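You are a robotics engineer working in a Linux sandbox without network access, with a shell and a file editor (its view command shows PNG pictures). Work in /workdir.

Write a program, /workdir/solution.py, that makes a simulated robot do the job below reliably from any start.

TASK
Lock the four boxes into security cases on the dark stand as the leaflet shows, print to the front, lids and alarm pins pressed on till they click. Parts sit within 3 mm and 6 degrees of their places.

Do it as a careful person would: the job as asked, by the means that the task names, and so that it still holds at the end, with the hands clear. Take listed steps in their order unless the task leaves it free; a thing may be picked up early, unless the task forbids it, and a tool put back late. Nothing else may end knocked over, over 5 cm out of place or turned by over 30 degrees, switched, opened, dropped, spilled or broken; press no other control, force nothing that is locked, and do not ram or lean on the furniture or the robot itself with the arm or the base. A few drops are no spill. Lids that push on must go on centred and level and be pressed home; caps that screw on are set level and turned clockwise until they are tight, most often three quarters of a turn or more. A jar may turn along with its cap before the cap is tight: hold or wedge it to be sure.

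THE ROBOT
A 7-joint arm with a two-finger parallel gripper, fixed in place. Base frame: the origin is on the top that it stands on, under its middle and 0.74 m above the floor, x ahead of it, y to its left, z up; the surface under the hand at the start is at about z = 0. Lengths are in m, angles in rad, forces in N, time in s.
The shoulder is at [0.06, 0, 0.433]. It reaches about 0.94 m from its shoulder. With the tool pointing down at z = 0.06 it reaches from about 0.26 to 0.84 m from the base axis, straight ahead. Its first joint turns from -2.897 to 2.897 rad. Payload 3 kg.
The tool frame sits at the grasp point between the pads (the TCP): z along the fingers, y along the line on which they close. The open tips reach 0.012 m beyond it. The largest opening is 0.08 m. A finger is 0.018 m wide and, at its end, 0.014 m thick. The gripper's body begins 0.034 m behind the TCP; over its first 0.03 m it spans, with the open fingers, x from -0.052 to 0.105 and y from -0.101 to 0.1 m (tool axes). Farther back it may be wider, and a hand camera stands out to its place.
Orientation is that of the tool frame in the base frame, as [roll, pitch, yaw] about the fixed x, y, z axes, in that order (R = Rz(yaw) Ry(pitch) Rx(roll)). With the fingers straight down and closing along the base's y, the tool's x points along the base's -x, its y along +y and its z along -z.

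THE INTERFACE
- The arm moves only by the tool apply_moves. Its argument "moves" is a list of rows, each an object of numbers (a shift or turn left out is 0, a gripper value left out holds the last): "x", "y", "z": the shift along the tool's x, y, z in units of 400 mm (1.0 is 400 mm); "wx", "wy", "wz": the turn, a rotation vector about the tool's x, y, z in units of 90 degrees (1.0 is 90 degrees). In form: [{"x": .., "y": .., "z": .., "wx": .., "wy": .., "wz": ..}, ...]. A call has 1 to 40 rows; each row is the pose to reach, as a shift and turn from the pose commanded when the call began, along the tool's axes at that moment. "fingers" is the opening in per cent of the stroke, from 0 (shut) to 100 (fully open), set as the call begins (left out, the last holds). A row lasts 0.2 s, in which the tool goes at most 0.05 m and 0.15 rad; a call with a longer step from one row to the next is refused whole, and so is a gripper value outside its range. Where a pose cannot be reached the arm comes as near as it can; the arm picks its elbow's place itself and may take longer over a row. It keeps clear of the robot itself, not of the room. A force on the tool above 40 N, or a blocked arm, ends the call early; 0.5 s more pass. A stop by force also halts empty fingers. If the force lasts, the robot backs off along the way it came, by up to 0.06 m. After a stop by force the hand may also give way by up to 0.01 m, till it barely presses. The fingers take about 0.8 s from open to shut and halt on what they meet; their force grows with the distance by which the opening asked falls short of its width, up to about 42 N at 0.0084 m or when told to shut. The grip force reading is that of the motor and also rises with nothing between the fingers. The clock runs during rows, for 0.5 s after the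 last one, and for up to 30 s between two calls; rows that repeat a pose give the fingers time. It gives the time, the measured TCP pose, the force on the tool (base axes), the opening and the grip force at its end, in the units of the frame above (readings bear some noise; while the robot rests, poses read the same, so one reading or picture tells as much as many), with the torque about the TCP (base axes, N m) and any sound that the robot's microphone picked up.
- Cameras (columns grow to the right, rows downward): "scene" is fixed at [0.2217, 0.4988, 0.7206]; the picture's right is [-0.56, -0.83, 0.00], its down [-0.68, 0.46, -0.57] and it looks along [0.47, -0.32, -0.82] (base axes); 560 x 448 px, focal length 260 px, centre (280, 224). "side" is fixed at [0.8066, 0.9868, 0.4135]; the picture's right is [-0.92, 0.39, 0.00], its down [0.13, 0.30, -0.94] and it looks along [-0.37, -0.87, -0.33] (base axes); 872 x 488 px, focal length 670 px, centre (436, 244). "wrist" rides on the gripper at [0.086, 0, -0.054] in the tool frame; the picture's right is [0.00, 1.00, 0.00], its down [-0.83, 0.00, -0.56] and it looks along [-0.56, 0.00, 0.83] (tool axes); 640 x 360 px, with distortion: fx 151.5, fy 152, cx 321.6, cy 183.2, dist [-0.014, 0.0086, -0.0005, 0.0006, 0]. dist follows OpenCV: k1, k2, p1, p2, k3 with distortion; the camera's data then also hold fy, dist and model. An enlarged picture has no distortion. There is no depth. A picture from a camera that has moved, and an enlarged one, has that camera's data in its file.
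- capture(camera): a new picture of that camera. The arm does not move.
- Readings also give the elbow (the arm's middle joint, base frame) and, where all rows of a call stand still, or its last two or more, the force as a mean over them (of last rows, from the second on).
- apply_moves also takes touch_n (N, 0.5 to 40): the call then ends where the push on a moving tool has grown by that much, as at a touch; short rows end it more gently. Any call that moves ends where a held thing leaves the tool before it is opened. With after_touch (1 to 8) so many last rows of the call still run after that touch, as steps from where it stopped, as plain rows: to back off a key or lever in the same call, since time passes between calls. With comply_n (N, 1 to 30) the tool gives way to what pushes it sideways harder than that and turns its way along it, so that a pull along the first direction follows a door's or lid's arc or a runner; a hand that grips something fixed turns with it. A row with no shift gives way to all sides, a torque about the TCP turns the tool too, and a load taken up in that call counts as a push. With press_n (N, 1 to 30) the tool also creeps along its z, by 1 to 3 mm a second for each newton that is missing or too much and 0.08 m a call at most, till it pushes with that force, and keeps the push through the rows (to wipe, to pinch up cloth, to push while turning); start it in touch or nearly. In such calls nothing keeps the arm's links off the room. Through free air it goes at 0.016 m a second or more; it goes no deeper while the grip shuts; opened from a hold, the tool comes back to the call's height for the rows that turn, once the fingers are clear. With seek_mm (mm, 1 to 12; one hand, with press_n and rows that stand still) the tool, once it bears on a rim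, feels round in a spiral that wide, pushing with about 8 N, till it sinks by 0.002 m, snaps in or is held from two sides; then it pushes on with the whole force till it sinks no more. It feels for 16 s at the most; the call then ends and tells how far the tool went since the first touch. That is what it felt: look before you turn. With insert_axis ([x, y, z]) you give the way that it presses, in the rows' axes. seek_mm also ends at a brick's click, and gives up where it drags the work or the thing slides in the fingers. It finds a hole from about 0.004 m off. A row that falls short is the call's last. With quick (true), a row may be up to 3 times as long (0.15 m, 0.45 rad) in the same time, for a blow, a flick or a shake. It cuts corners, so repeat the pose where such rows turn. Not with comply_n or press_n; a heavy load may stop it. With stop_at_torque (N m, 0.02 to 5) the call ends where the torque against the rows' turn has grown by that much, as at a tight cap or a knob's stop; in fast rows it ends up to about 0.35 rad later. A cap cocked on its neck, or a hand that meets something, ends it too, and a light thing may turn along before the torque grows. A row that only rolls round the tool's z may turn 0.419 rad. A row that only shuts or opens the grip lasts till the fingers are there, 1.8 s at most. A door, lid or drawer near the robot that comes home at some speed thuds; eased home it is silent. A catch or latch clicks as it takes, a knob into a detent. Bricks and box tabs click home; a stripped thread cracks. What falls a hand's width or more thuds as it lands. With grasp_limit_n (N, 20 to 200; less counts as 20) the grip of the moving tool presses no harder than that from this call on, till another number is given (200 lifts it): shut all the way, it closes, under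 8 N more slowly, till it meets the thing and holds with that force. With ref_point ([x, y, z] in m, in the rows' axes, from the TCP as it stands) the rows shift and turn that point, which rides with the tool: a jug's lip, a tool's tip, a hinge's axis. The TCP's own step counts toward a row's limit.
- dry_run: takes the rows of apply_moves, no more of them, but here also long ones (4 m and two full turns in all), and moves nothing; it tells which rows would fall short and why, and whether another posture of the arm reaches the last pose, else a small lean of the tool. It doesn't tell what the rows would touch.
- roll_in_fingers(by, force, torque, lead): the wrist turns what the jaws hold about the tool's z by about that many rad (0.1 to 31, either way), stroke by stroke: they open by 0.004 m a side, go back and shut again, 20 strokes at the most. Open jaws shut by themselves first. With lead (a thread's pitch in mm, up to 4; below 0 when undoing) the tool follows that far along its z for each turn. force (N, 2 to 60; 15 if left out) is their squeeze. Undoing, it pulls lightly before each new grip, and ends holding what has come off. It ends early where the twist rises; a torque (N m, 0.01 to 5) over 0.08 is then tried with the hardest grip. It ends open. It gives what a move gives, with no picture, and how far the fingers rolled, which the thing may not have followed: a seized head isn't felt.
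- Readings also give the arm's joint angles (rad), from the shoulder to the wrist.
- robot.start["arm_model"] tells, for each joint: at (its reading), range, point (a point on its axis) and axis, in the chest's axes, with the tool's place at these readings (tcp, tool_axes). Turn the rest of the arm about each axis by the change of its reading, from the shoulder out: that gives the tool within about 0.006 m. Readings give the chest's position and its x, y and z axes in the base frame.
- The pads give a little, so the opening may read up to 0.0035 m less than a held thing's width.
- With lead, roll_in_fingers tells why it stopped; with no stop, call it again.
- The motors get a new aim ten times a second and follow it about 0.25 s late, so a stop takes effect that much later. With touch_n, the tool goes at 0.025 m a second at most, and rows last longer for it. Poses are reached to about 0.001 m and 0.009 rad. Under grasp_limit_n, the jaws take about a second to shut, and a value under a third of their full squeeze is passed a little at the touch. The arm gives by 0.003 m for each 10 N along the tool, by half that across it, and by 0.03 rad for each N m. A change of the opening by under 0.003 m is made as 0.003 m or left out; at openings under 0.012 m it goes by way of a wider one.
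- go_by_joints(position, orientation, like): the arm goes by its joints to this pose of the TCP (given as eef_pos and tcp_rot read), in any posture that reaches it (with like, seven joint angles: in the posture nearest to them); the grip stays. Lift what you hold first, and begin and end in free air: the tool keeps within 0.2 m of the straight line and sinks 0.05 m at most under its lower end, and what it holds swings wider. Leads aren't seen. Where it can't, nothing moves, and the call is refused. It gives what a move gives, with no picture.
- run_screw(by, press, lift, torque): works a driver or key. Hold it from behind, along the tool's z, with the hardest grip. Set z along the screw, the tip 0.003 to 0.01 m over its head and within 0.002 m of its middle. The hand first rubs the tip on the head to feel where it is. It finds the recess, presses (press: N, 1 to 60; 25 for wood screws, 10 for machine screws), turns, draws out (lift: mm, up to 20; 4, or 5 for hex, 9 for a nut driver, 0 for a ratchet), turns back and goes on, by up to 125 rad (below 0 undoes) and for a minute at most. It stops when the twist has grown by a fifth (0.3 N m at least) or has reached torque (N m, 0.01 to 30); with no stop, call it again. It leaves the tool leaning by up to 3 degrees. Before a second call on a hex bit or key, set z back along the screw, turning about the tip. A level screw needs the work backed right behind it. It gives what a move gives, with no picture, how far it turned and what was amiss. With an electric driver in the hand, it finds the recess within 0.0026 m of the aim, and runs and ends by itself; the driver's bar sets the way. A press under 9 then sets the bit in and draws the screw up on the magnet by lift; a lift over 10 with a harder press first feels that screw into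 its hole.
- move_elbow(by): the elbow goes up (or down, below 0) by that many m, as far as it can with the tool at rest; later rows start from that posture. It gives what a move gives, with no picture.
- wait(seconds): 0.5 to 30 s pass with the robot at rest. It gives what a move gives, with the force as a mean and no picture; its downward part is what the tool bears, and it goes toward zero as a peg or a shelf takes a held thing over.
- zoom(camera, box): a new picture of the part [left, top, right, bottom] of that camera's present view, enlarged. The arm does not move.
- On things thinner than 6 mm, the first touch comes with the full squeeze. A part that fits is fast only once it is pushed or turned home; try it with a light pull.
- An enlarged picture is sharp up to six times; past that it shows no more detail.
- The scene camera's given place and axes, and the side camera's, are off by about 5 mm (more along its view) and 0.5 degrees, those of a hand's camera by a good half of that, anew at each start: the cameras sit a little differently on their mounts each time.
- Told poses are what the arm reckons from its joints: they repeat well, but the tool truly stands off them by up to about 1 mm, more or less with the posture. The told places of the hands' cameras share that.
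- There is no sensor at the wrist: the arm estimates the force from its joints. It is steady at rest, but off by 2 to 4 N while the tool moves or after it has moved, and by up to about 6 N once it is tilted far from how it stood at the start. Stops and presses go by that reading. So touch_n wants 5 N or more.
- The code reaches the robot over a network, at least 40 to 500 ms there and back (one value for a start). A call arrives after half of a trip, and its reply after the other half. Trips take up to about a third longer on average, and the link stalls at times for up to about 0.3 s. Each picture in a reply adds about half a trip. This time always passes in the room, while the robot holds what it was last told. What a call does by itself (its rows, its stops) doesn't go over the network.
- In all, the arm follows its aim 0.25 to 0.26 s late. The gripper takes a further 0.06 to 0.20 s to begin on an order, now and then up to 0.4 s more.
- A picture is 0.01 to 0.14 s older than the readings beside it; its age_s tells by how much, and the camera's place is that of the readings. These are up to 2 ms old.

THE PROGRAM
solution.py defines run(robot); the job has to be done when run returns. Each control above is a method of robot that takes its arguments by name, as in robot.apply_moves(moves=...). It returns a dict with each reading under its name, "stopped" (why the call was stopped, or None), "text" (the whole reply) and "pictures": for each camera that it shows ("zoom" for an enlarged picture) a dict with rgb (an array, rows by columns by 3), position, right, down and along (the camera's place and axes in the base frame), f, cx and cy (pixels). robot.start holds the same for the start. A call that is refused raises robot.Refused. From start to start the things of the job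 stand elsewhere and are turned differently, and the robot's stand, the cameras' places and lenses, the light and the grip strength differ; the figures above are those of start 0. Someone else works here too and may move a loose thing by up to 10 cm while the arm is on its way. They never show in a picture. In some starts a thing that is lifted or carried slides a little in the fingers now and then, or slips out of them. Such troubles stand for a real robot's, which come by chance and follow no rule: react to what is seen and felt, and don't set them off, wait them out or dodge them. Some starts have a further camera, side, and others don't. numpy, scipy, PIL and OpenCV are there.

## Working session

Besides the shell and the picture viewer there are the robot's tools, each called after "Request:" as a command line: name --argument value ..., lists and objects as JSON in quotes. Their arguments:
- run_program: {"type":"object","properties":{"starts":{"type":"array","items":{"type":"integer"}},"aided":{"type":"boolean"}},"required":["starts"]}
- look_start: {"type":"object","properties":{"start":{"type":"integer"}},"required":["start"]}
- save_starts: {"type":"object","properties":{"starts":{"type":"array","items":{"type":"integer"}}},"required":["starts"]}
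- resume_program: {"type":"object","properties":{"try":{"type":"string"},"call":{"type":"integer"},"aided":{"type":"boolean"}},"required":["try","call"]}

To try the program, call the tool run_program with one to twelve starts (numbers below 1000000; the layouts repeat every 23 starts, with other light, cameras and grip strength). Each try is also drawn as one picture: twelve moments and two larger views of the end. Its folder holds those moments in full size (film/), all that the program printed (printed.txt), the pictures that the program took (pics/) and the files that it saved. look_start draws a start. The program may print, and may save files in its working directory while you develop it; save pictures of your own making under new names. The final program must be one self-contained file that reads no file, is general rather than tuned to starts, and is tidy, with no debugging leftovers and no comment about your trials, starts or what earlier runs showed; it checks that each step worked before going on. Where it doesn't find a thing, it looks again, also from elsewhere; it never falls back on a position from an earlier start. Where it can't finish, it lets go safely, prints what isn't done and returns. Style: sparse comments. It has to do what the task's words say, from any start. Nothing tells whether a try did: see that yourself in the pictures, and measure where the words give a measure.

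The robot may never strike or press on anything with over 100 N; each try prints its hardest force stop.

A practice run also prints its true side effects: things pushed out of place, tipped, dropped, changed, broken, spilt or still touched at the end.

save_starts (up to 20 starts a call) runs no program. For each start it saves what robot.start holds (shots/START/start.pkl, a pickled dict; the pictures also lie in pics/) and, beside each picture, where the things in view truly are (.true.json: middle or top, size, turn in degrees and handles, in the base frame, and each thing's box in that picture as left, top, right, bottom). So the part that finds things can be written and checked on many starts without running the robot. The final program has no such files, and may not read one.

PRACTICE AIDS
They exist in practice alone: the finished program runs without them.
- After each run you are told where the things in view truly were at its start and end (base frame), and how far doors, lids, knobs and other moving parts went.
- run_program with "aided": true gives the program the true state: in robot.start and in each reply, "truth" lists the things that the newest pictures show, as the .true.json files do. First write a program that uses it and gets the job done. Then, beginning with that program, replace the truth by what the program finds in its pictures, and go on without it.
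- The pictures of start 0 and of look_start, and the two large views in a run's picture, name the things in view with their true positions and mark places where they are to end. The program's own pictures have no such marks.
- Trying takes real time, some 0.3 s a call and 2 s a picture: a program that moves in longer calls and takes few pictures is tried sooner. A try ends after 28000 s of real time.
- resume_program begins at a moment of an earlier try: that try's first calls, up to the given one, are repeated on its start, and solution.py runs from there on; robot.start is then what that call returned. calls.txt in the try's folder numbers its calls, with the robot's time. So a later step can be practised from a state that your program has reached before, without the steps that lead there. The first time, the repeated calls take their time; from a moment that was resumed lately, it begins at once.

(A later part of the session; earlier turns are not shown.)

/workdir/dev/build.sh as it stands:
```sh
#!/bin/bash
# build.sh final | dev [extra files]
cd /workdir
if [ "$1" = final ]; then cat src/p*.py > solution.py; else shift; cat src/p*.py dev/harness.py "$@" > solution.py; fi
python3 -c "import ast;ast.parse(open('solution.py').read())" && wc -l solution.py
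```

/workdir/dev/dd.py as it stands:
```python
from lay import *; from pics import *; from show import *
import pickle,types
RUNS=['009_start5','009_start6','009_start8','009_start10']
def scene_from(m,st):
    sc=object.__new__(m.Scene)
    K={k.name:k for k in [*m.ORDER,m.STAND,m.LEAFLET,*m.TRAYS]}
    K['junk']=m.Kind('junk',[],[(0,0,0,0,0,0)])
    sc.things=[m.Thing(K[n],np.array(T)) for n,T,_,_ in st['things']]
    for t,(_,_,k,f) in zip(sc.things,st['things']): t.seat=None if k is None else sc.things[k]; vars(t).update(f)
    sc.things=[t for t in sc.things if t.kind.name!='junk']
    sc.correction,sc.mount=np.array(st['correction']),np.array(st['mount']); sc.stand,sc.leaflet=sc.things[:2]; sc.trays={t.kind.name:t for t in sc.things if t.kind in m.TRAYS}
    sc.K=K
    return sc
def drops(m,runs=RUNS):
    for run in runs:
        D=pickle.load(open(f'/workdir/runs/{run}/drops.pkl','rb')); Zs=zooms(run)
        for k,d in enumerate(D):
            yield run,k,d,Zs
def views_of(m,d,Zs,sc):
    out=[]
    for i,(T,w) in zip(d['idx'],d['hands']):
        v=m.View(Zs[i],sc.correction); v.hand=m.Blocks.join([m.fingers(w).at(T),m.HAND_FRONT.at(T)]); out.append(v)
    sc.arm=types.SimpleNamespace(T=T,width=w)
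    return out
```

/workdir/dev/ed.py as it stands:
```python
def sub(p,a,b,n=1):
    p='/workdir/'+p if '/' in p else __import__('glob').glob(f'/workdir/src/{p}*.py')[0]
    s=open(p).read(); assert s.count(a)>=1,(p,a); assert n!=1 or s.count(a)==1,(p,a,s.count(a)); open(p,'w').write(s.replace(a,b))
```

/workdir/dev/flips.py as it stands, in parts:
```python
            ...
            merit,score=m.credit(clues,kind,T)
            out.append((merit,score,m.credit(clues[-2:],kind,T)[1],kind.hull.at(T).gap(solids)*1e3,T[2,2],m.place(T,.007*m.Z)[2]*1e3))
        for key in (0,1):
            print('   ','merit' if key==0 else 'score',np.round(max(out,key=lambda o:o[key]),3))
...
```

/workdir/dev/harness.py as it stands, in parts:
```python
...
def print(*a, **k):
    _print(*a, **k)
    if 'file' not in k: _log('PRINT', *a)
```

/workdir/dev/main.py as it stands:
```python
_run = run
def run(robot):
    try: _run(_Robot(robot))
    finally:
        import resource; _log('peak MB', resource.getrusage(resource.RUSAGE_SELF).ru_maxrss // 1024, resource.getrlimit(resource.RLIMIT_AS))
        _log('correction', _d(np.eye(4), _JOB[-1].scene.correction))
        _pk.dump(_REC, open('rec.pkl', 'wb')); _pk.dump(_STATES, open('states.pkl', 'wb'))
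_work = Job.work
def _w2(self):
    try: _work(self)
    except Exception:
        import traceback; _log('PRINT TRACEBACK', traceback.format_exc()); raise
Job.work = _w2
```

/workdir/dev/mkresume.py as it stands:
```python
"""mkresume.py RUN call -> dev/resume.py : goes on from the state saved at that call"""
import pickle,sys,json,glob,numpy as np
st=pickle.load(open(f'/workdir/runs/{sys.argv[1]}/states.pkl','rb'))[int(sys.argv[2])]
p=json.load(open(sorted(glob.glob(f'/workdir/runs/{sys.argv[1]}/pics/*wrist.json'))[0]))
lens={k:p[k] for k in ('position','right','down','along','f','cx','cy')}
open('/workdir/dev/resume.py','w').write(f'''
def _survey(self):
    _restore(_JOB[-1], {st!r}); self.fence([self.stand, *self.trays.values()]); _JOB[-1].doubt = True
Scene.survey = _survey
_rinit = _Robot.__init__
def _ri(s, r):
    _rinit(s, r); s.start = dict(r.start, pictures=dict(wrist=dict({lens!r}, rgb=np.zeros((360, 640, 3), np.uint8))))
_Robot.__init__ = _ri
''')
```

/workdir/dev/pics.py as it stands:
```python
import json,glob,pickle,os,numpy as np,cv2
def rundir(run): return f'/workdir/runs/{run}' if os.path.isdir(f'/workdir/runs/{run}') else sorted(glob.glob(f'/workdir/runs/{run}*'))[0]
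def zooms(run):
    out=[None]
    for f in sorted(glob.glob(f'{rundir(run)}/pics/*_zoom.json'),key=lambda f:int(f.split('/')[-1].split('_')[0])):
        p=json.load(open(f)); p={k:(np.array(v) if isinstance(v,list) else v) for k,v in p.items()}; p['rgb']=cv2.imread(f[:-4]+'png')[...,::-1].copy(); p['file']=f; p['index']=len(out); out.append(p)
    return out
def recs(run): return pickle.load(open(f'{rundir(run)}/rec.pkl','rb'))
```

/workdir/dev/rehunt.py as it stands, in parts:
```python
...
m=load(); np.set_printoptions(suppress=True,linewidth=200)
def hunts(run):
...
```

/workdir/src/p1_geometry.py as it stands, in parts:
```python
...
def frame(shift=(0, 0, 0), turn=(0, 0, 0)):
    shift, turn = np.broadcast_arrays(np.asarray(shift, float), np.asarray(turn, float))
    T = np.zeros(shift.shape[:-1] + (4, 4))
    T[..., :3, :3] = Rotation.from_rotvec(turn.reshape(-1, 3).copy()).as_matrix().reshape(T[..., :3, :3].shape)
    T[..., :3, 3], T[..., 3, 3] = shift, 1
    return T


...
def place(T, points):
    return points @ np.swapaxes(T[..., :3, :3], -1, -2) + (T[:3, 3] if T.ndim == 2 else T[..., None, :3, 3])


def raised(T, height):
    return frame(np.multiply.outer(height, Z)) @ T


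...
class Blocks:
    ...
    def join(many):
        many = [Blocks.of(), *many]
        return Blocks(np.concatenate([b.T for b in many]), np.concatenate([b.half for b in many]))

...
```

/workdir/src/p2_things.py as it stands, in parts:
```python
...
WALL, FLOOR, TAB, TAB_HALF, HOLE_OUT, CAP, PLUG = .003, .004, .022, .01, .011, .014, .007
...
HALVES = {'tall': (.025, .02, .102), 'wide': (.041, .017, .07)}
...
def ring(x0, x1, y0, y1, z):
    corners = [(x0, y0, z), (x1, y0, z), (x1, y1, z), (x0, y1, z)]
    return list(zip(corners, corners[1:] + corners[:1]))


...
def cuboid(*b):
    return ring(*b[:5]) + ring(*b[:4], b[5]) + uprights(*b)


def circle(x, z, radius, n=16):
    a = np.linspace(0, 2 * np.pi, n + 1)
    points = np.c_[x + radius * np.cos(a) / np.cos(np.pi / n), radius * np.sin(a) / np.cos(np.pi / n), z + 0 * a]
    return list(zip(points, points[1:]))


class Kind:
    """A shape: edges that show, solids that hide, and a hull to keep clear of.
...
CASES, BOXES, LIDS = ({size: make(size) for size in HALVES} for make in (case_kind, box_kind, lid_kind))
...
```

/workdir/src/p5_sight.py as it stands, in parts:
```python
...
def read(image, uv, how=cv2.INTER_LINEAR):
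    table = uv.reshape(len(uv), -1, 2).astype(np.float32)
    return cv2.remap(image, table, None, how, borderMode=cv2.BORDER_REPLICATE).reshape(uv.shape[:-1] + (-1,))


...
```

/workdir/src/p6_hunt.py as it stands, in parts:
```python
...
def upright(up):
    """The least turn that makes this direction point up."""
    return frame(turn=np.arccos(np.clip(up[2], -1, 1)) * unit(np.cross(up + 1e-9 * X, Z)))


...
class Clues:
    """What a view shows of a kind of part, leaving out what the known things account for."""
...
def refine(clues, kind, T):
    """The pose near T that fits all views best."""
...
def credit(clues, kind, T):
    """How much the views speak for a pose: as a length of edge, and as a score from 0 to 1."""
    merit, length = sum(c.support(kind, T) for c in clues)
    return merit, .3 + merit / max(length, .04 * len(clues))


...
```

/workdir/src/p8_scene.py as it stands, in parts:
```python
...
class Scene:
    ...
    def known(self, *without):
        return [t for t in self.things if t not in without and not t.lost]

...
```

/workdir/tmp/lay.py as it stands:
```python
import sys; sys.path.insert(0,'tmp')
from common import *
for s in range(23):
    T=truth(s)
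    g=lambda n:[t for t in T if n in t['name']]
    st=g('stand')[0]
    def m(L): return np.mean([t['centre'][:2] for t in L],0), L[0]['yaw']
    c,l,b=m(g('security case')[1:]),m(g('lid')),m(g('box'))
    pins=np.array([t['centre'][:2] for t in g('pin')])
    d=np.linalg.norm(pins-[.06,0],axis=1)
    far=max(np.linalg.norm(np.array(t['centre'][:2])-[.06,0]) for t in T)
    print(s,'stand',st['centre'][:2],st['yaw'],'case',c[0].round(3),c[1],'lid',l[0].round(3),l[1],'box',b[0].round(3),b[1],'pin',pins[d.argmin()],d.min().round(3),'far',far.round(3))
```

```bash
cd /workdir; cat runs/038_start244/pics/355_zoom.json; echo; cat runs/038_start244/pics/351_zoom.json; echo; python - <<'EOF'
import sys; sys.path.insert(0,'dev')
from pics import *
R=[r for r in recs('038_start244') if r['index']==19]
np.set_printoptions(suppress=True,precision=3)
print(R[0]['T']); print(R[0]['hiders'][0][:6,:3,3], R[0]['hiders'][1][:6])
EOF
sed -n 1,60p src/p3_arm.py
```

```text
{"position": [0.1509, 0.43, 0.1455], "right": [-0.9841, 0.0675, -0.1638], "down": [-0.1105, 0.4884, 0.8656], "along": [0.1385, 0.87, -0.4732], "f": 339.0, "cx": 287.3, "cy": 261.5, "age_s": 0.031}
{"position": [0.3176, 0.4857, 0.3514], "right": [-0.0021, -1.0, -0.0036], "down": [-0.9554, 0.0009, 0.2954], "along": [-0.2954, 0.004, -0.9554], "f": 601.5, "cx": 391.9, "cy": 35.0, "age_s": 0.04}
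[[-0.069 -0.984  0.162  0.16 ]
 [-0.998  0.068 -0.015  0.531]
 [ 0.004 -0.162 -0.987  0.094]
 [ 0.     0.     0.     1.   ]]
[[0.13  0.535 0.129]
 [0.12  0.529 0.141]
 [0.113 0.522 0.153]
 [0.19  0.531 0.139]
 [0.194 0.523 0.153]
 [0.197 0.517 0.167]] [[0.009 0.007 0.008]
 [0.011 0.007 0.007]
 [0.011 0.007 0.008]
 [0.009 0.007 0.008]
 [0.011 0.007 0.007]
 [0.011 0.007 0.008]]


# ---------------------------------------------------------------- the arm's shape

SHOULDER = np.array([.06, 0, .433])
UPPER, KNEE, FORE, WRIST, REACH = .316, .0825, .384, .088, .207
LIMITS = np.array([[-2.862, 2.862], [-1.727, 1.727], [-2.862, 2.862], [.55, 3.036],
                   [-2.862, 2.862], [-.575, 3.124], [-3.647, 2.076]])
BATCH = 200
TIP, PAD_BACK, PAD_HALF, STROKE = .012, -.0045, .009, .08
CAMERA = frame((.092, 0, -.064), -.597 * Y)
STALK = frame((.056, 0, -.081), -.42 * Y)
HAND = Blocks.join([
    Blocks.of((-.019, .019, -.103, .103, -.06, -.034), (-.023, .023, -.103, .106, -.125, -.06),
              (-.032, .032, -.045, .045, -.11, -.075), (-.053, -.03, -.017, .017, -.081, -.043),
              (-.04, .04, -.09, .045, -.14, -.108)),
    Blocks.of((-.013, .013, -.013, .013, -.013, .013)).at(CAMERA),
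    Blocks.of((-.035, .035, -.005, .005, -.005, .005)).at(STALK)])
HAND_FRONT = Blocks(HAND.T[:2], HAND.half[:2])
TABLE = Blocks.of((-2, 2, -2, 2, -.1, 0))
MOUNT = Blocks.of((-.11, .11, -.11, .11, 0, .07), (-.2, .14, -.125, .22, .07, .1), (-.09, .125, -.095, .095, .1, .115),
                  (-.19, -.11, .13, .21, .1, 1.2))
# The arm keeps a little farther from its own plate and trunk than their true size.
PLATE = Blocks(MOUNT.T, MOUNT.half + .005)
CEILING = Blocks.of((-2, 2, -2, 2, .86, 1))
WALLS = Blocks.of((-2, 2, 0, .5, 0, 1), (-2, 2, -.15, .5, .66, 1))
TRUNK = np.array([[.06, 0, z, r] for z, r in ((.12, .084), (.16, .081), (.2, .076), (.24, .072), (.28, .07),
                                              (.32, .07), (.36, .066), (.4, .06))] + [[0, 0, .13, .1]])


def fingers(width):
    """The two fingers at the given openings, in the tool frame."""
    part = Blocks.of((-PAD_HALF, PAD_HALF, 0, .0145, PAD_BACK, TIP), (-.0105, .0105, .008, .021, -.018, PAD_BACK),
                     (-.0105, .0105, .012, .027, -.034, -.018))
    side = frame(np.multiply.outer(width, Y / 2))[..., None, :, :] @ part.T
    return Blocks(np.concatenate([side, frame(turn=np.pi * Z) @ side], -3), np.tile(part.half, (2, 1)))


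def forward(q):
    """Tool pose, balls round the outer links and balls round the shoulder, for joint angles (..., 7)."""
    c, s = np.cos(q)[..., None], np.sin(q)[..., None]
    c, s = np.moveaxis(c, -2, 0), np.moveaxis(s, -2, 0)
    a2 = c[0] * Y - s[0] * X
    a3 = s[1] * (c[0] * X + s[0] * Y) + c[1] * Z
    a4 = c[2] * a2 + s[2] * np.cross(a3, a2)
    ahead = np.cross(a4, a3)
    a5 = c[3] * a3 + s[3] * ahead
    a6 = c[4] * a4 + s[4] * np.cross(a5, a4)
    across = np.cross(a6, a5)
    z, out = c[5] * a5 + s[5] * across, s[5] * a5 - c[5] * across
    x = -c[6] * out - s[6] * np.cross(z, out)
    elbow = SHOULDER + UPPER * a3 + KNEE * ahead
    wrist = elbow + FORE * a5 - KNEE * np.cross(a4, a5)
    flange = wrist + WRIST * out

    def balls(*items):
        return np.stack([np.concatenate([p, np.full(p.shape[:-1] + (1,), r)], -1) for p, r in items], -2)

    outer = balls((wrist, .05), (wrist + .075 * a6, .05), (wrist - .08 * a5 + .085 * a6, .044),
                  (wrist - .15 * a5 + .07 * a6, .035), (wrist - .23 * a5, .058), (wrist + .045 * out, .05),
```

View /workdir/runs/038_start244/pics/355_zoom.png

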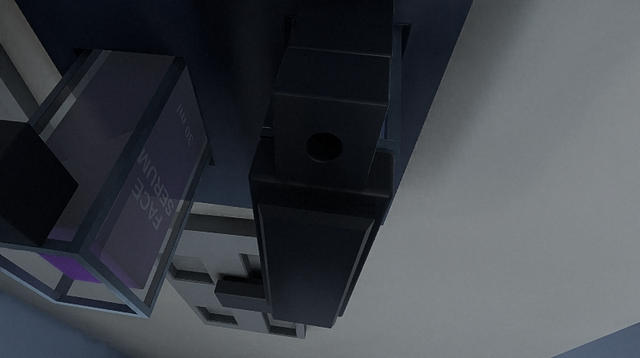

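```bash
cd /workdir/dev; python - <<'EOF'
s=open('pics.py').read()
s=s.replace("def zooms(run):\n    out=[None]\n","def zooms(run):\n    out=[None]; skip=int(open(f'{rundir(run)}/skip').read()) if os.path.exists(f'{rundir(run)}/skip') else 0\n").replace("key=lambda f:int(f.split('/')[-1].split('_')[0])):","key=lambda f:int(f.split('/')[-1].split('_')[0]))[skip:]:")
open('pics.py','w').write(s)
EOF
echo 1 > ../runs/038_start244/skip
cat > plug.py <<'EOF'
from rehunt import *
import itertools
def lid(size,c0,w,h,H=m.PLUG):
    a,b,_=m.HALVES[size]; K=m.LIDS[size]
    tab=(a,a+m.TAB,-m.TAB_HALF,m.TAB_HALF,0,m.CAP); seen=(.0005-a,a-.0005,.0005-b,b-.0005,.0004,m.CAP-.0004)
    u,v=a-m.WALL-c0,b-m.WALL-c0
    neck=(-u,u,-v,v,h-H,0); tip=(w-u,u-w,w-v,v-w,-H,0)
    edges=m.cuboid(*seen)+m.cuboid(*tab)+m.cuboid(*neck)+(m.ring(*tip[:5]) if w else [])+m.circle(a+m.HOLE_OUT,m.CAP,.0048)+m.circle(a+m.HOLE_OUT,0,.003)
    k=m.Kind(K.name,edges,[seen,tab,neck,tip]); k.hull=K.hull; return k
data=[]
for run,first in [('032_start86',62),('030_start73',1),('038_start244',8)]:
    g,sc,kind,views=[x for x in hunts(run) if x[0][0]['index']==first][-1]
    clues=[m.Clues(v,kind,sc.known()) for v in views]; T=g[0]['T']
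    c=m.place(T,.007*m.Z); T=m.frame(c)@m.upright(-T[:3,2])@m.frame(-c)@T
    data.append((clues,T))
for c0,w,h in [(0,0,0)]+list(itertools.product((0,.0003,.0006),(.001,.0015,.002),(.002,.003,.004))):
    k=lid('wide',c0,w,h); out=[]
    for clues,T in data:
        best=max((m.refine(clues,k,m.refine(clues,k,m.raised(T,dz))) for dz in (0,.002)),key=lambda T:m.credit(clues,k,T)[0])
        out.append(f"{m.credit(clues,k,best)[0]:.2f} {m.credit(clues[-2:],k,best)[1]:.2f} tilt {best[2,1]:.2f} z {m.place(best,.007*m.Z)[2]*1e3:.1f}")
    print(c0,w,h,' | '.join(out),flush=True)
EOF
timeout 570 python plug.py
```

```text
0 0 0 1.87 0.78 tilt 0.05 z 8.2 | 1.39 0.69 tilt -0.02 z 21.7 | 1.01 0.76 tilt 0.05 z 83.9
0 0.001 0.002 2.51 0.87 tilt -0.02 z 6.2 | 1.85 0.76 tilt -0.03 z 21.7 | 1.56 0.83 tilt 0.07 z 82.9
0 0.001 0.003 2.47 0.86 tilt -0.04 z 6.4 | 1.86 0.75 tilt -0.04 z 22.0 | 1.41 0.83 tilt 0.06 z 82.7
0 0.001 0.004 2.49 0.86 tilt -0.07 z 6.6 | 1.83 0.75 tilt -0.04 z 22.1 | 1.34 0.85 tilt 0.06 z 82.7
0 0.0015 0.002 2.43 0.86 tilt 0.02 z 6.1 | 1.90 0.77 tilt -0.02 z 21.6 | 1.55 0.83 tilt -0.03 z 84.4
0 0.0015 0.003 2.45 0.85 tilt -0.05 z 6.4 | 1.86 0.77 tilt -0.03 z 22.0 | 1.61 0.86 tilt 0.12 z 82.6
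0 0.0015 0.004 2.50 0.86 tilt -0.06 z 6.6 | 1.83 0.76 tilt -0.02 z 22.0 | 1.51 0.84 tilt 0.05 z 83.3
0 0.002 0.002 2.44 0.83 tilt 0.04 z 6.8 | 1.94 0.78 tilt -0.00 z 22.0 | 1.64 0.86 tilt -0.03 z 84.0
0 0.002 0.003 2.44 0.83 tilt 0.03 z 6.9 | 1.95 0.79 tilt 0.01 z 22.2 | 1.71 0.86 tilt 0.01 z 83.2
0 0.002 0.004 2.41 0.82 tilt -0.01 z 6.9 | 1.91 0.78 tilt 0.02 z 22.1 | 1.67 0.87 tilt 0.01 z 83.3
0.0003 0.001 0.002 2.49 0.86 tilt 0.02 z 6.2 | 1.91 0.77 tilt -0.02 z 21.8 | 1.58 0.86 tilt 0.12 z 82.4
0.0003 0.001 0.003 2.48 0.86 tilt -0.04 z 6.8 | 1.86 0.77 tilt -0.03 z 22.2 | 1.50 0.85 tilt 0.11 z 82.5
0.0003 0.001 0.004 2.45 0.85 tilt -0.04 z 6.8 | 1.84 0.77 tilt -0.02 z 22.1 | 1.44 0.86 tilt 0.06 z 82.7
0.0003 0.0015 0.002 2.48 0.83 tilt 0.04 z 6.8 | 1.96 0.79 tilt -0.01 z 22.0 | 1.75 0.89 tilt 0.00 z 83.2
0.0003 0.0015 0.003 2.47 0.83 tilt 0.04 z 7.1 | 1.89 0.79 tilt -0.01 z 22.3 | 1.70 0.88 tilt -0.01 z 83.5
0.0003 0.0015 0.004 2.41 0.82 tilt 0.04 z 7.4 | 1.85 0.78 tilt -0.01 z 22.2 | 1.58 0.87 tilt 0.02 z 83.3
0.0003 0.002 0.002 2.42 0.81 tilt 0.04 z 6.9 | 1.94 0.79 tilt 0.01 z 22.2 | 1.72 0.88 tilt 0.01 z 83.0
0.0003 0.002 0.003 2.48 0.81 tilt 0.04 z 7.3 | 1.97 0.80 tilt 0.02 z 22.5 | 1.78 0.88 tilt 0.01 z 83.7
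0.0003 0.002 0.004 2.41 0.80 tilt 0.04 z 7.4 | 1.89 0.79 tilt 0.02 z 22.4 | 1.70 0.87 tilt 0.03 z 83.9
0.0006 0.001 0.002 2.48 0.84 tilt 0.04 z 6.6 | 1.90 0.78 tilt 0.00 z 22.1 | 1.73 0.89 tilt 0.02 z 83.1
0.0006 0.001 0.003 2.44 0.85 tilt 0.03 z 6.8 | 1.86 0.78 tilt -0.01 z 22.1 | 1.52 0.89 tilt -0.02 z 82.8
0.0006 0.001 0.004 2.43 0.86 tilt 0.04 z 5.8 | 1.84 0.78 tilt -0.01 z 22.1 | 1.52 0.87 tilt 0.01 z 82.8
0.0006 0.0015 0.002 2.47 0.82 tilt 0.04 z 6.8 | 1.95 0.79 tilt 0.02 z 22.1 | 1.75 0.88 tilt 0.02 z 83.5
0.0006 0.0015 0.003 2.44 0.82 tilt 0.04 z 7.0 | 1.95 0.80 tilt 0.01 z 22.4 | 1.70 0.89 tilt 0.01 z 83.5
0.0006 0.0015 0.004 2.48 0.82 tilt 0.04 z 7.0 | 1.88 0.79 tilt 0.01 z 22.3 | 1.57 0.87 tilt 0.01 z 83.2
0.0006 0.002 0.002 2.45 0.80 tilt 0.05 z 7.1 | 1.95 0.78 tilt 0.03 z 21.8 | 1.70 0.87 tilt 0.02 z 83.3
0.0006 0.002 0.003 2.45 0.79 tilt 0.05 z 7.6 | 1.94 0.79 tilt 0.02 z 22.5 | 1.72 0.86 tilt 0.04 z 83.9
0.0006 0.002 0.004 2.37 0.79 tilt 0.05 z 7.7 | 1.86 0.78 tilt 0.02 z 22.6 | 1.61 0.82 tilt 0.04 z 83.9
```

```bash
cd /workdir/dev; python - <<'EOF'
from ed import sub
sub('p2', """    cap, tab = (-a, a, -b, b, 0, CAP), (a, a + TAB, -TAB_HALF, TAB_HALF, 0, CAP)
    seen = (.0005 - a, a - .0005, .0005 - b, b - .0005, .0004, CAP - .0004)
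    plug = (WALL - a, a - WALL, WALL - b, b - WALL, -PLUG, 0)
    edges = cuboid(*seen) + cuboid(*tab) + cuboid(*plug)
""", """
    def layer(inset, z0, z1):
        return inset - a, a - inset, inset - b, b - inset, z0, z1

    cap, plug, tab = layer(0, 0, CAP), layer(WALL, -PLUG, 0), (a, a + TAB, -TAB_HALF, TAB_HALF, 0, CAP)
    seen, neck, bevel = layer(.0005, .0004, CAP - .0004), layer(.0033, .002 - PLUG, 0), layer(.0048, -PLUG, 0)
    edges = cuboid(*seen) + cuboid(*tab) + cuboid(*neck) + ring(*bevel[:5])
""")
sub('p2', "edges, [seen, tab, plug], [cap, tab, plug]", "edges, [seen, tab, neck, bevel], [cap, tab, plug]")
EOF
cat lay.py | head -20; cd ..; dev/build.sh dev dev/main.py; cd dev; sed -i 's/for key in (0,1):/for key in (0,):/; s/out.append((merit,score/out.append((merit*(score-.3),merit,score/' flips.py; timeout 570 python flips.py
```

```text
import sys,glob; sys.path.insert(0,'/workdir/tmp')
from common import truth,start
import numpy as np
def load(pattern='/workdir/src/p*.py'):
    import types
    m=types.ModuleType('sol'); exec(compile(''.join(open(f).read() for f in sorted(glob.glob(pattern))),'sol','exec'),m.__dict__); return m
def layout(m,s):
    T=truth(s); g=lambda n:[t for t in T if n in t['name']]
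    def F(L):
        c=np.mean([t['centre'] for t in L],0); c[2]=0
        return m.frame(c,np.radians(L[0]['yaw'])*m.Z)
    out={'stand':F(g('stand')),'case tray':F([t for t in g('security case') if 'stand' not in t['name']]),'lid tray':F(g('lid')),'box tray':F(g('box'))}
    return out
2084 solution.py
037_start244 [43, 44, 45, 46, 47] wide lid
    merit [ 0.518  0.971  0.833  0.87   0.098  0.999 18.085]
    merit [ 0.181  0.796  0.528  0.476 -1.852 -0.996 17.061]
037_start244 [58, 59, 60, 61, 62] wide lid
    merit [ 0.566  1.664  0.64   0.634  5.816 -1.    13.215]
    merit [ 0.779  1.398  0.857  0.891 -1.503  1.    13.057]
037_start248 [46, 47, 48, 49, 50] tall lid
    merit [ 0.365  0.744  0.791  0.827 -0.797  1.    16.109]
    merit [ 0.123  0.606  0.502  0.451 -1.475 -1.    15.759]
037_start231 [21, 22, 23, 24, 25] wide lid
    merit [ 0.436  0.871  0.8    0.828 -1.03   1.    17.91 ]
    merit [ 0.12   0.634  0.489  0.451 -0.236 -1.    18.668]
034_start83 [92, 93, 94, 95, 96] wide lid
    merit [ 0.793  1.463  0.842  0.832 -0.68   1.    13.514]
    merit [ 0.409  1.425  0.587  0.561  6.143 -1.    13.712]
034_start71 [344, 345, 346, 347, 348] tall lid
    merit [ 0.309  0.838  0.668  0.525  0.668  1.    14.983]
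    merit [ 0.124  0.692  0.48   0.409  6.144 -0.999 15.202]
034_start71 [349, 350, 351, 352, 353] tall lid
    merit [ 0.264  0.779  0.639  0.848  2.363  0.999 17.101]
    merit [ 0.097  0.614  0.458  0.47   5.923 -0.999 14.248]
034_start71 [370, 371, 372, 373, 374] tall lid
    merit [ 0.309  0.827  0.674  0.808  1.277  0.999 16.402]
    merit [ 0.109  0.644  0.469  0.511  6.702 -0.997 15.816]
032_start86 [62, 63, 64, 65, 66] wide lid
    merit [ 1.266  2.475  0.812  0.83  -1.402 -0.999  6.759]
    merit [ 0.638  1.3    0.791  0.776 -9.093  1.     5.971]
030_start73 [1, 2, 3, 4, 5] wide lid
    merit [ 0.875  1.958  0.747  0.79   0.514 -1.    22.037]
    merit [ 0.485  1.064  0.756  0.774 -6.619  1.    22.082]
029_start73 [61, 62] wide lid
    merit [ 0.438  0.873  0.801  0.801 -0.247 -1.    21.764]
    merit [ 0.201  0.42   0.778  0.778 -6.79   1.    22.583]
029_start82 [66, 67] tall lid
    merit [ 0.223  0.412  0.84   0.84  -1.038  1.    18.11 ]
    merit [ 0.104  0.38   0.574  0.574 -1.521 -1.    17.656]
029_start86 [163, 164] tall lid
    merit [ 0.166  0.332  0.8    0.8    0.031  1.    17.68 ]
    merit [ 0.033  0.193  0.472  0.472 -2.675 -0.999 15.751]
017_start24 [65, 66] tall lid
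    merit [ 0.198  0.356  0.856  0.856  0.264  1.    18.214]
    merit [ 0.053  0.259  0.503  0.503 -3.62  -0.975 17.206]
015_start38 [23, 24] wide lid
    merit [ 0.212  0.395  0.837  0.837 -0.996  1.    16.806]
    merit [ 0.067  0.314  0.513  0.513 -2.163 -1.    16.363]
015_start43 [44, 45] wide lid
    merit [ 0.19   0.378  0.804  0.804 -3.279  0.559 36.108]
    merit [ 0.002  0.058  0.343  0.343 -3.749 -0.575 39.616]
010_start7 [44, 45] wide lid
    merit [ 0.108  0.293  0.669  0.669  0.169  1.    18.839]
    merit [ 0.021  0.188  0.411  0.411 -1.718 -0.995 17.964]
```

```bash
cd /workdir/dev; (OMP_NUM_THREADS=1 python rehunt.py 037_start244 > ../tmp/r1.txt 2>&1; OMP_NUM_THREADS=1 python rehunt.py 032_start86 62 >> ../tmp/r1.txt 2>&1 ) & OMP_NUM_THREADS=1 python rehunt.py 037_start231 21; OMP_NUM_THREADS=1 python rehunt.py 030_start73 1;  OMP_NUM_THREADS=1 python rehunt.py 015_start38 20; wait; cat ../tmp/r1.txt; python mkresume.py 037_start248 202; cd ..; dev/build.sh dev dev/resume.py dev/main.py
```

```text
[21, 22, 23] wide lid was 0.64 [ 368. -353.   17.] up [-0.    0.01 -1.  ] now 0.79 [ 369. -353.   17.] up [-0.  0.  1.] gap -0.9 cpu 31
[21, 22, 23, 24, 25] wide lid was 0.80 [ 369. -353.   18.] up [-0.   -0.03  1.  ] now 0.80 [ 369. -353.   18.] up [-0.   -0.01  1.  ] gap -1.0 cpu 24
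MB 423
[1, 2, 3] wide lid was 0.71 [214. 773.  22.] up [-0.01 -0.01 -1.  ] now 0.72 [214. 773.  22.] up [-0.   -0.01 -1.  ] gap -0.1 cpu 34
[1, 2, 3, 4, 5] wide lid was 0.69 [214. 773.  22.] up [-0.   -0.04 -1.  ] now 0.75 [214. 773.  22.] up [ 0.   -0.01 -1.  ] gap 0.5 cpu 24
MB 388
[20, 21, 22] wide lid was 0.59 [ 330. -357.   17.] up [ 0.02  0.06 -1.  ] now 0.75 [ 329. -357.   18.] up [-0.01  0.03  1.  ] gap -0.4 cpu 34
MB 428
[43, 44, 45] wide lid was 0.65 [350. 546.  17.] up [ 0.01  0.09 -1.  ] now 0.81 [352. 545.  17.] up [0.   0.03 1.  ] gap -0.4 cpu 32
[43, 44, 45, 46, 47] wide lid was 0.83 [352. 546.  18.] up [-0.    0.05  1.  ] now 0.83 [351. 546.  18.] up [-0.    0.03  1.  ] gap 0.4 cpu 24
[58, 59, 60] wide lid was 0.73 [ -8. 480.  11.] up [ 0.02 -0.1  -0.99] now 0.84 [ -9. 480.  13.] up [-0.01  0.    1.  ] gap -1.8 cpu 32
[58, 59, 60, 61, 62] wide lid was 0.72 [ -8. 480.  10.] up [ 0.04 -0.05 -1.  ] now 0.86 [ -9. 480.  13.] up [-0.01 -0.02  1.  ] gap -1.3 cpu 23
MB 500
[62, 63, 64] wide lid was 0.79 [121. 660.   5.] up [ 0.04  0.02 -1.  ] now 0.81 [120. 660.   7.] up [ 0.01  0.   -1.  ] gap -0.4 cpu 32
[62, 63, 64, 65, 66] wide lid was 0.80 [120. 660.   7.] up [ 0.02 -0.08 -1.  ] now 0.82 [120. 660.   7.] up [ 0.01 -0.02 -1.  ] gap -1.1 cpu 24
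MB 434
2092 solution.py
```

Request:
resume_program --try "037_start248" --call 202

```text
start 248: the program ran to its end; ended at 2310 s after 465 calls; force stops 0; side effects: none; picture: runs/039_start248/film.png
truly, at the start (base frame, m): security case stand middle [0.458, 0.143, 0.013], turned -136.0 degrees; tall security case middle [0.749, 0.339, 0.055], turned -135.0 degrees; face serum box middle [0.368, -0.092, 0.049], turned -135.0 degrees; tall security case middle [0.66, 0.25, 0.055], turned -135.0 degrees; face serum box middle [0.297, -0.163, 0.049], turned -135.0 degrees; wide security case middle [0.692, 0.395, 0.039], turned -135.0 degrees; whitening strips box middle [0.311, -0.035, 0.033], turned -135.0 degrees; wide security case middle [0.604, 0.307, 0.039], turned -135.0 degrees; whitening strips box middle [0.24, -0.106, 0.033], turned -135.0 degrees; short case lid middle [0.652, 0.057, 0.016], turned -135.0 degrees; alarm pin middle [0.177, -0.078, 0.03], turned -135.0 degrees; short case lid middle [0.564, -0.031, 0.016], turned -135.0 degrees; alarm pin middle [0.212, -0.042, 0.03], turned -135.0 degrees; long case lid middle [0.596, 0.114, 0.016], turned -135.0 degrees; alarm pin middle [0.247, -0.007, 0.03], turned -135.0 degrees; long case lid middle [0.507, 0.025, 0.016], turned -135.0 degrees
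truly, at the end (base frame, m): security case stand middle [0.458, 0.143, 0.013], turned -136.0 degrees; tall security case middle [0.53, 0.156, 0.059], turned -136.0 degrees; face serum box middle [0.447, 0.076, 0.057], turned -136.0 degrees; tall security case middle [0.438, 0.068, 0.059], turned -136.0 degrees; face serum box middle [0.539, 0.163, 0.057], turned -136.0 degrees; wide security case middle [0.472, 0.213, 0.043], turned -136.0 degrees; whitening strips box middle [0.479, 0.22, 0.041], turned -136.0 degrees; wide security case middle [0.382, 0.126, 0.043], turned -136.0 degrees; whitening strips box middle [0.391, 0.134, 0.041], turned -136.0 degrees; short case lid middle [0.438, 0.068, 0.114], turned -136.0 degrees; alarm pin middle [0.512, 0.138, 0.117], turned -100.0 degrees; short case lid middle [0.53, 0.156, 0.114], turned -135.0 degrees; alarm pin middle [0.443, 0.185, 0.085], turned 64.0 degrees; long case lid middle [0.472, 0.213, 0.082], turned -136.0 degrees; alarm pin middle [0.42, 0.051, 0.116], turned -135.0 degrees; long case lid middle [0.382, 0.126, 0.082], turned -136.0 degrees
the arm was stopped on its way
the fingers missed the tall lid
the fingers missed the tall lid
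the fingers missed the tall lid
the fingers missed the tall lid
the fingers missed the tall lid
the fingers missed the tall lid
All four boxes are locked in their cases.
```

```bash
cd /workdir; grep -n -E "PRINT|^pick|push_home|HUNT|regrasp|EXTRA" runs/039_start248/log.txt | cut -c1-190 | head -80; grep -n -B14 -A4 "fingers missed" runs/039_start248/log.txt | cut -c1-170 | head -44
```

```text
17:  HUNT [1, 2, 3] tall lid 0.48 at [705.  33.  55.] up [-0.89 -0.37  0.25] ceil 0.045 cpu 26
20:  HUNT [1, 2, 3, 4, 5] tall lid 0.39 at [693.  30.  39.] up [-0.45  0.86 -0.23] ceil 0.022 cpu 19
21:  HUNT [1, 2, 3] tall lid 0.47 at [700.  27.  29.] up [-0.23 -0.97  0.08] ceil 0.116 cpu 54
24:  HUNT [1, 2, 3, 6, 7] tall lid 0.39 at [701.  25.  40.] up [-0.3   0.95  0.01] ceil 0.018 cpu 17
38:  HUNT [8, 9, 10] tall lid 0.41 at [616. -80.  62.] up [-0.32 -0.95 -0.02] ceil 0.045 cpu 24
41:  HUNT [8, 9, 10, 11, 12] tall lid 0.00 at [635. -67.  66.] up [-0.24  0.97  0.1 ] ceil 0.050 cpu 21
60:  HUNT [13, 14, 15] tall lid 0.53 at [303.  -9.  32.] up [ 0.02 -0.98  0.21] ceil 0.045 cpu 25
63:  HUNT [13, 14, 15, 16, 17] tall lid 0.40 at [303.  -5.  39.] up [-0.31  0.93  0.18] ceil 0.026 cpu 16
64:  HUNT [13, 14, 15] tall lid 0.52 at [435. -50.  28.] up [-0.34  0.83 -0.45] ceil 0.115 cpu 52
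67:  HUNT [13, 14, 15, 18, 19] tall lid 0.34 at [433. -45.  32.] up [-0.34  0.83 -0.45] ceil 0.015 cpu 17
80:  HUNT [20, 21, 22] tall lid 0.45 at [680.  28.  68.] up [-0.73 -0.57 -0.38] ceil 0.045 cpu 23
83:  HUNT [20, 21, 22, 23, 24] tall lid 0.16 at [701.  24.  46.] up [-0.91 -0.39  0.12] ceil 0.041 cpu 19
99:  HUNT [25, 26, 27] tall lid 0.25 at [626. 360.  77.] up [-0.97  0.17  0.17] ceil 0.045 cpu 25
100:  HUNT [25, 26, 27] tall lid 0.34 at [621. 359.  29.] up [-0.15  0.98  0.08] ceil 0.116 cpu 53
117:  HUNT [28, 29, 30] tall lid 0.55 at [578. -87.  48.] up [-0.98 -0.18  0.01] ceil 0.045 cpu 24
123:  HUNT [28, 29, 30, 31, 32] tall lid 0.43 at [576. -90.  52.] up [-0.98 -0.19  0.03] ceil 0.015 cpu 19
127:  #92 EXTRA the held thing left the tool; the commanded pose is now the measured one ['heard: thud']
129:PRINT the arm was stopped on its way
146:  HUNT [33, 34, 35] tall lid 0.47 at [682.   9.  46.] up [ 0.18 -0.98  0.06] ceil 0.045 cpu 26
149:  HUNT [33, 34, 35, 36, 37] tall lid 0.40 at [683.   9.  47.] up [ 0.23 -0.97  0.06] ceil 0.036 cpu 20
150:  HUNT [33, 34, 35] tall lid 0.50 at [615. -62.  71.] up [-0.92 -0.38  0.01] ceil 0.115 cpu 53
153:  HUNT [33, 34, 35, 38, 39] tall lid 0.37 at [594. -79.  49.] up [-0.08 -1.    0.06] ceil 0.039 cpu 19
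167:  HUNT [40, 41, 42] tall lid 0.41 at [619. -77.  66.] up [-0.34 -0.94 -0.03] ceil 0.045 cpu 26
170:  HUNT [40, 41, 42, 43, 44] tall lid 0.00 at [625. -75.  64.] up [-0.41  0.91  0.1 ] ceil 0.053 cpu 21
189:  HUNT [45, 46, 47] tall lid 0.52 at [612. -52.  43.] up [-0.32 -0.7   0.64] ceil 0.045 cpu 27
192:  HUNT [45, 46, 47, 48, 49] tall lid 0.36 at [610. -52.  42.] up [-0.2  -0.74  0.64] ceil 0.030 cpu 20
193:  HUNT [45, 46, 47] tall lid 0.52 at [612. -52.  43.] up [-0.32 -0.7   0.64] ceil 0.115 cpu 54
196:  HUNT [45, 46, 47, 50, 51] tall lid 0.37 at [611. -52.  41.] up [-0.24 -0.73  0.64] ceil 0.030 cpu 19
209:  HUNT [52, 53, 54] tall lid 0.49 at [706.  44.  24.] up [-0.27  0.93  0.26] ceil 0.045 cpu 25
212:  HUNT [52, 53, 54, 55, 56] tall lid 0.36 at [699.  40.  22.] up [-0.23  0.83  0.51] ceil 0.015 cpu 17
228:  HUNT [57, 58, 59] tall lid 0.42 at [682. 400.  40.] up [-0.31 -0.88  0.36] ceil 0.045 cpu 24
231:  HUNT [57, 58, 59, 60, 61] tall lid 0.00 at [668. 413.  18.] up [-0.08 -1.   -0.03] ceil 0.027 cpu 19
232:  HUNT [57, 58, 59] tall lid 0.42 at [627. 323.  27.] up [-0.1   0.96 -0.24] ceil 0.115 cpu 54
235:  HUNT [57, 58, 59, 62, 63] tall lid 0.32 at [609. 325.  37.] up [-0.42  0.87  0.27] ceil 0.019 cpu 17
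250:  HUNT [64, 65, 66] tall lid 0.79 at [ 357. -207.   12.] up [-0.02  0.01  1.  ] ceil 0.045 cpu 25
253:  HUNT [64, 65, 66, 67, 68] tall lid 0.82 at [ 357. -208.   12.] up [ 0.01 -0.04  1.  ] ceil 0.015 cpu 17
282:pick tall lid cost 0.67 tcp [-16.   0.  17.] x [ 0.82 -0.    0.57]
287:  #194 EXTRA stopped in row 7: the force on the tool changed by as much as was asked; the commanded pose now lies on the row's line, as far along as the tool got ["stopped in row 7: the 
290:PRINT the fingers missed the tall lid
301:  HUNT [76, 77, 78] tall lid 0.78 at [ 356. -208.   13.] up [-0.02  0.03  1.  ] ceil 0.045 cpu 25
304:  HUNT [76, 77, 78, 79, 80] tall lid 0.82 at [ 357. -207.   11.] up [-0.01 -0.02  1.  ] ceil 0.015 cpu 16
337:pick tall lid cost 0.69 tcp [11.  0. 14.] x [-0.  1.  0.]
342:  #222 EXTRA stopped in row 7: the force on the tool changed by as much as was asked; the commanded pose now lies on the row's line, as far along as the tool got ["stopped in row 7: the 
345:PRINT the fingers missed the tall lid
356:  HUNT [90, 91, 92] tall lid 0.75 at [ 357. -207.   12.] up [ 0.01 -0.02  1.  ] ceil 0.045 cpu 25
359:  HUNT [90, 91, 92, 93, 94] tall lid 0.77 at [ 357. -207.   12.] up [-0.01 -0.01  1.  ] ceil 0.015 cpu 15
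388:pick tall lid cost 0.74 tcp [11.  0. 16.] x [-0.    0.97  0.24]
392:  #247 EXTRA stopped in row 7: the force on the tool changed by as much as was asked; the commanded pose now lies on the row's line, as far along as the tool got ["stopped in row 7: the 
395:PRINT the fingers missed the tall lid
406:  HUNT [102, 103, 104] tall lid 0.76 at [ 357. -207.   12.] up [-0.   -0.02  1.  ] ceil 0.045 cpu 25
409:  HUNT [102, 103, 104, 105, 106] tall lid 0.77 at [ 357. -207.   12.] up [-0.01 -0.02  1.  ] ceil 0.015 cpu 15
439:pick tall lid cost 1.16 tcp [11. -0. 17.] x [-0.    0.88  0.47]
443:  #272 EXTRA stopped in row 7: the force on the tool changed by as much as was asked; the commanded pose now lies on the row's line, as far along as the tool got ["stopped in row 7: the 
446:PRINT the fingers missed the tall lid
457:  HUNT [114, 115, 116] tall lid 0.76 at [ 357. -207.   12.] up [ 0.   -0.02  1.  ] ceil 0.045 cpu 26
460:  HUNT [114, 115, 116, 117, 118] tall lid 0.76 at [ 356. -207.   12.] up [-0.    0.02  1.  ] ceil 0.015 cpu 16
489:pick tall lid cost 1.09 tcp [-16.  -0.  16.] x [ 0.93 -0.    0.36]
493:  #297 EXTRA stopped in row 6: the force on the tool changed by as much as was asked; the commanded pose now lies on the row's line, as far along as the tool got ["stopped in row 6: the 
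496:PRINT the fingers missed the tall lid
507:  HUNT [126, 127, 128] tall lid 0.75 at [ 357. -207.   12.] up [-0.01 -0.01  1.  ] ceil 0.045 cpu 26
510:  HUNT [126, 127, 128, 129, 130] tall lid 0.75 at [ 357. -207.   11.] up [-0.01 -0.02  1.  ] ceil 0.015 cpu 17
539:pick tall lid cost 1.36 tcp [36.  0. 15.] x [ 0.99  0.   -0.12]
543:  #322 EXTRA stopped in row 7: the force on the tool changed by as much as was asked; the commanded pose now lies on the row's line, as far along as the tool got ["stopped in row 7: the 
546:PRINT the fingers missed the tall lid
557:  HUNT [138, 139, 140] tall lid 0.77 at [ 357. -208.   12.] up [-0.02 -0.01  1.  ] ceil 0.045 cpu 26
560:  HUNT [138, 139, 140, 141, 142] tall lid 0.81 at [ 357. -207.   11.] up [ 0.   -0.01  1.  ] ceil 0.015 cpu 16
608:pick tall lid cost 1.17 tcp [11.  0. 14.] x [ 0. -1. -0.]
623:  #362 EXTRA None ['heard: snap']
630:pick tall lid cost 0.64 tcp [11.  0. 14.] x [ 0. -1. -0.]
644:  #376 EXTRA None ['heard: snap']
651:pick pin cost 2.02 tcp [-0.  0. 17.] x [ 0.34 -0.66  0.67]
680:  #406 EXTRA None ['heard: snap']
687:pick pin cost 0.61 tcp [ 0. -0. 17.] x [ 0.68 -0.57  0.47]
703:  #422 EXTRA None ['heard: snap']
710:pick pin cost 0.81 tcp [-0.  0. 17.] x [ 0.63 -0.53  0.57]
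726:  #438 EXTRA None ['heard: snap']
733:pick pin cost 1.03 tcp [-0.  0. 16.] x [-0.49  0.84 -0.24]
753:  #461 EXTRA None ['heard: snap']
761:PRINT All four boxes are locked in their cases.
276-  see[73] lid tray 0.78 [ -1.3   3.4  -2.3   1.1   0.1 -56.1] f389 [578.8  40.2  -2.3] -134.7
277-  see[73] lid tray 0.25 [ 4.3 -9.2 -0.5  0.3  0.1 69.5] f389 [586.7  38.8  -0.5] -142.5
278-  see[73] tall lid 0.89 [-0.6 -0.9 -0.1 -0.1 -0.  -5. ] f389 [571.9 -22.7  11.9] -134.9
279-  see[74] tall lid 0.79 [-0.3 -1.6  0.1  0.2  0.2 13.3] f600 [ 358.4 -208.7    4.8] 63.8
280-  (review cpu 4.8)
281-== advance after call 189
282-pick tall lid cost 0.67 tcp [-16.   0.  17.] x [ 0.82 -0.    0.57]
283-  #190 t1481 swing [ 351. -223.   94.] [-1.7  0.7  0.7  2.6  0.2  0.4  0.8] dq 0.05 w0.0
284-  #191 t1483 n1 z94.2 o52  [-0.1 -0.7  0.3 -0.  -0.4 -1. ] F [-0.  0. -2.] w51.9
285-  see[75] tall lid 0.90 [ 2.3  1.1 -0.4 -0.1 -0.2  0.6] f602 [ 358.1 -206.1    6.8] 63.8
286-  #193 t1484 n3 z53.8 o52  [-0.9 -0.3 -0.1 -0.2 -0.2 -1.6] F [-1.  1. -0.] w51.9
287-  #194 EXTRA stopped in row 7: the force on the tool changed by as much as was asked; the commanded pose now lies on the row's line, as far along as the tool got ["st
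288-  #194 t1486 n7 z23.8  FAIL [ 0.3  0.7  7.   0.6  1.3 -2.4] F [-1. -0.  0.] w51.9 9
289-  #195 t1488 n3 z60.8   [-0.4 -0.2 -0.2 -2.2  0.   1.3] F [ 0.  0. -3.] w51.9
290:PRINT the fingers missed the tall lid
291-  #196 t1489 n1 z60.8   [-0.4 -0.2 -0.4 -0.4 -0.7  1.4] F [ 0.  0. -3.] w51.9
292-== advance after call 196
293-  #197 t1491 n7 z180.4   [-0.7 -0.1 -0.2 -2.2  0.2  1.4] F [-1.  0. -2.] w51.9
294-search_round tall lid [ 358. -206.    0.]
--
331-  see[87] lid tray 0.76 [ 0.2 -1.1 -0.6  0.  -0.8 26.2] f502 [577.9  40.9  -0.6] -134.7
332-  see[87] lid tray 0.30 [-11.2  -5.2   0.2  -0.4   0.3  80.3] f502 [572.2  39.2   0.2] -136.6
333-  see[87] tall lid 0.84 [ 0.1 -0.1  0.   0.1 -0.1 -2.5] f502 [570.9 -22.1  12. ] -135.0
334-  see[88] tall lid 0.77 [-1.9 -0.   0.   0.1 -0.4  8.2] f602 [ 356.1 -209.     4. ] 63.6
335-  (review cpu 5.3)
336-== advance after call 217
337-pick tall lid cost 0.69 tcp [11.  0. 14.] x [-0.  1.  0.]
338-  #218 t1572 swing [ 361. -199.   61.] [-0.6  0.6  0.   2.7  0.1 -0.1 -0.2] dq 0.01 w51.9
339-  #219 t1573 n1 z61.0 o80  [ 0.   0.   0.3  2.3  1.1 -4. ] F [ 0.  1. -1.] w79.9
340-  see[89] tall lid 0.64 [ 1.5  1.2 -1.2 -0.   1.   6.3] f602 [ 355.6 -207.     5.8] 64.0
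341-  #221 t1575 n2 z49.8 o80  [-0.4  0.7  0.1  3.2  0.7 -1.4] F [-1. -1. -1.] w79.9
342-  #222 EXTRA stopped in row 7: the force on the tool changed by as much as was asked; the commanded pose now lies on the row's line, as far along as the tool got ["st
343-  #222 t1577 n7 z19.8  FAIL [ 0.7  0.1  8.2  5.  -0.2 -0.4] F [-1. -1. -0.] w79.9 9
344-  #223 t1578 n3 z58.0   [-1.3  0.2 -0.2 -2.7 -0.9 -1. ] F [-1.  0. -4.] w79.9
345:PRINT the fingers missed the tall lid
346-  #224 t1579 n1 z58.0   [-0.9  0.1  0.1 -2.7 -0.9 -1. ] F [-1.  1. -3.] w79.9
347-== advance after call 224
348-  #225 t1581 n7 z177.0   [-1.1  0.9 -0.1 -2.7 -0.9 -1. ] F [-1.  1. -3.] w79.9
349-search_round tall lid [ 356. -207.    0.]
--
381-  see[98] case tray 0.89 [-0.1 -4.2 -2.6 -2.6 -0.7 25.7] f399 [676.2 322.7  -2.6] -134.9
382-  see[99] lid tray 0.78 [ -2.8   3.9  -0.7   2.1  -0.1 -56.1] f385 [578.7  40.4  -0.7] -134.4
383-  see[99] lid tray 0.26 [ 2.5 -7.5  0.3  0.3 -0.8 70.8] f385 [587.7  37.7   0.3] -142.1
384-  see[99] tall lid 0.90 [ 0.1 -0.2 -0.1 -0.1 -0.  -2.4] f385 [571.8 -22.5  11.9] -134.9
```

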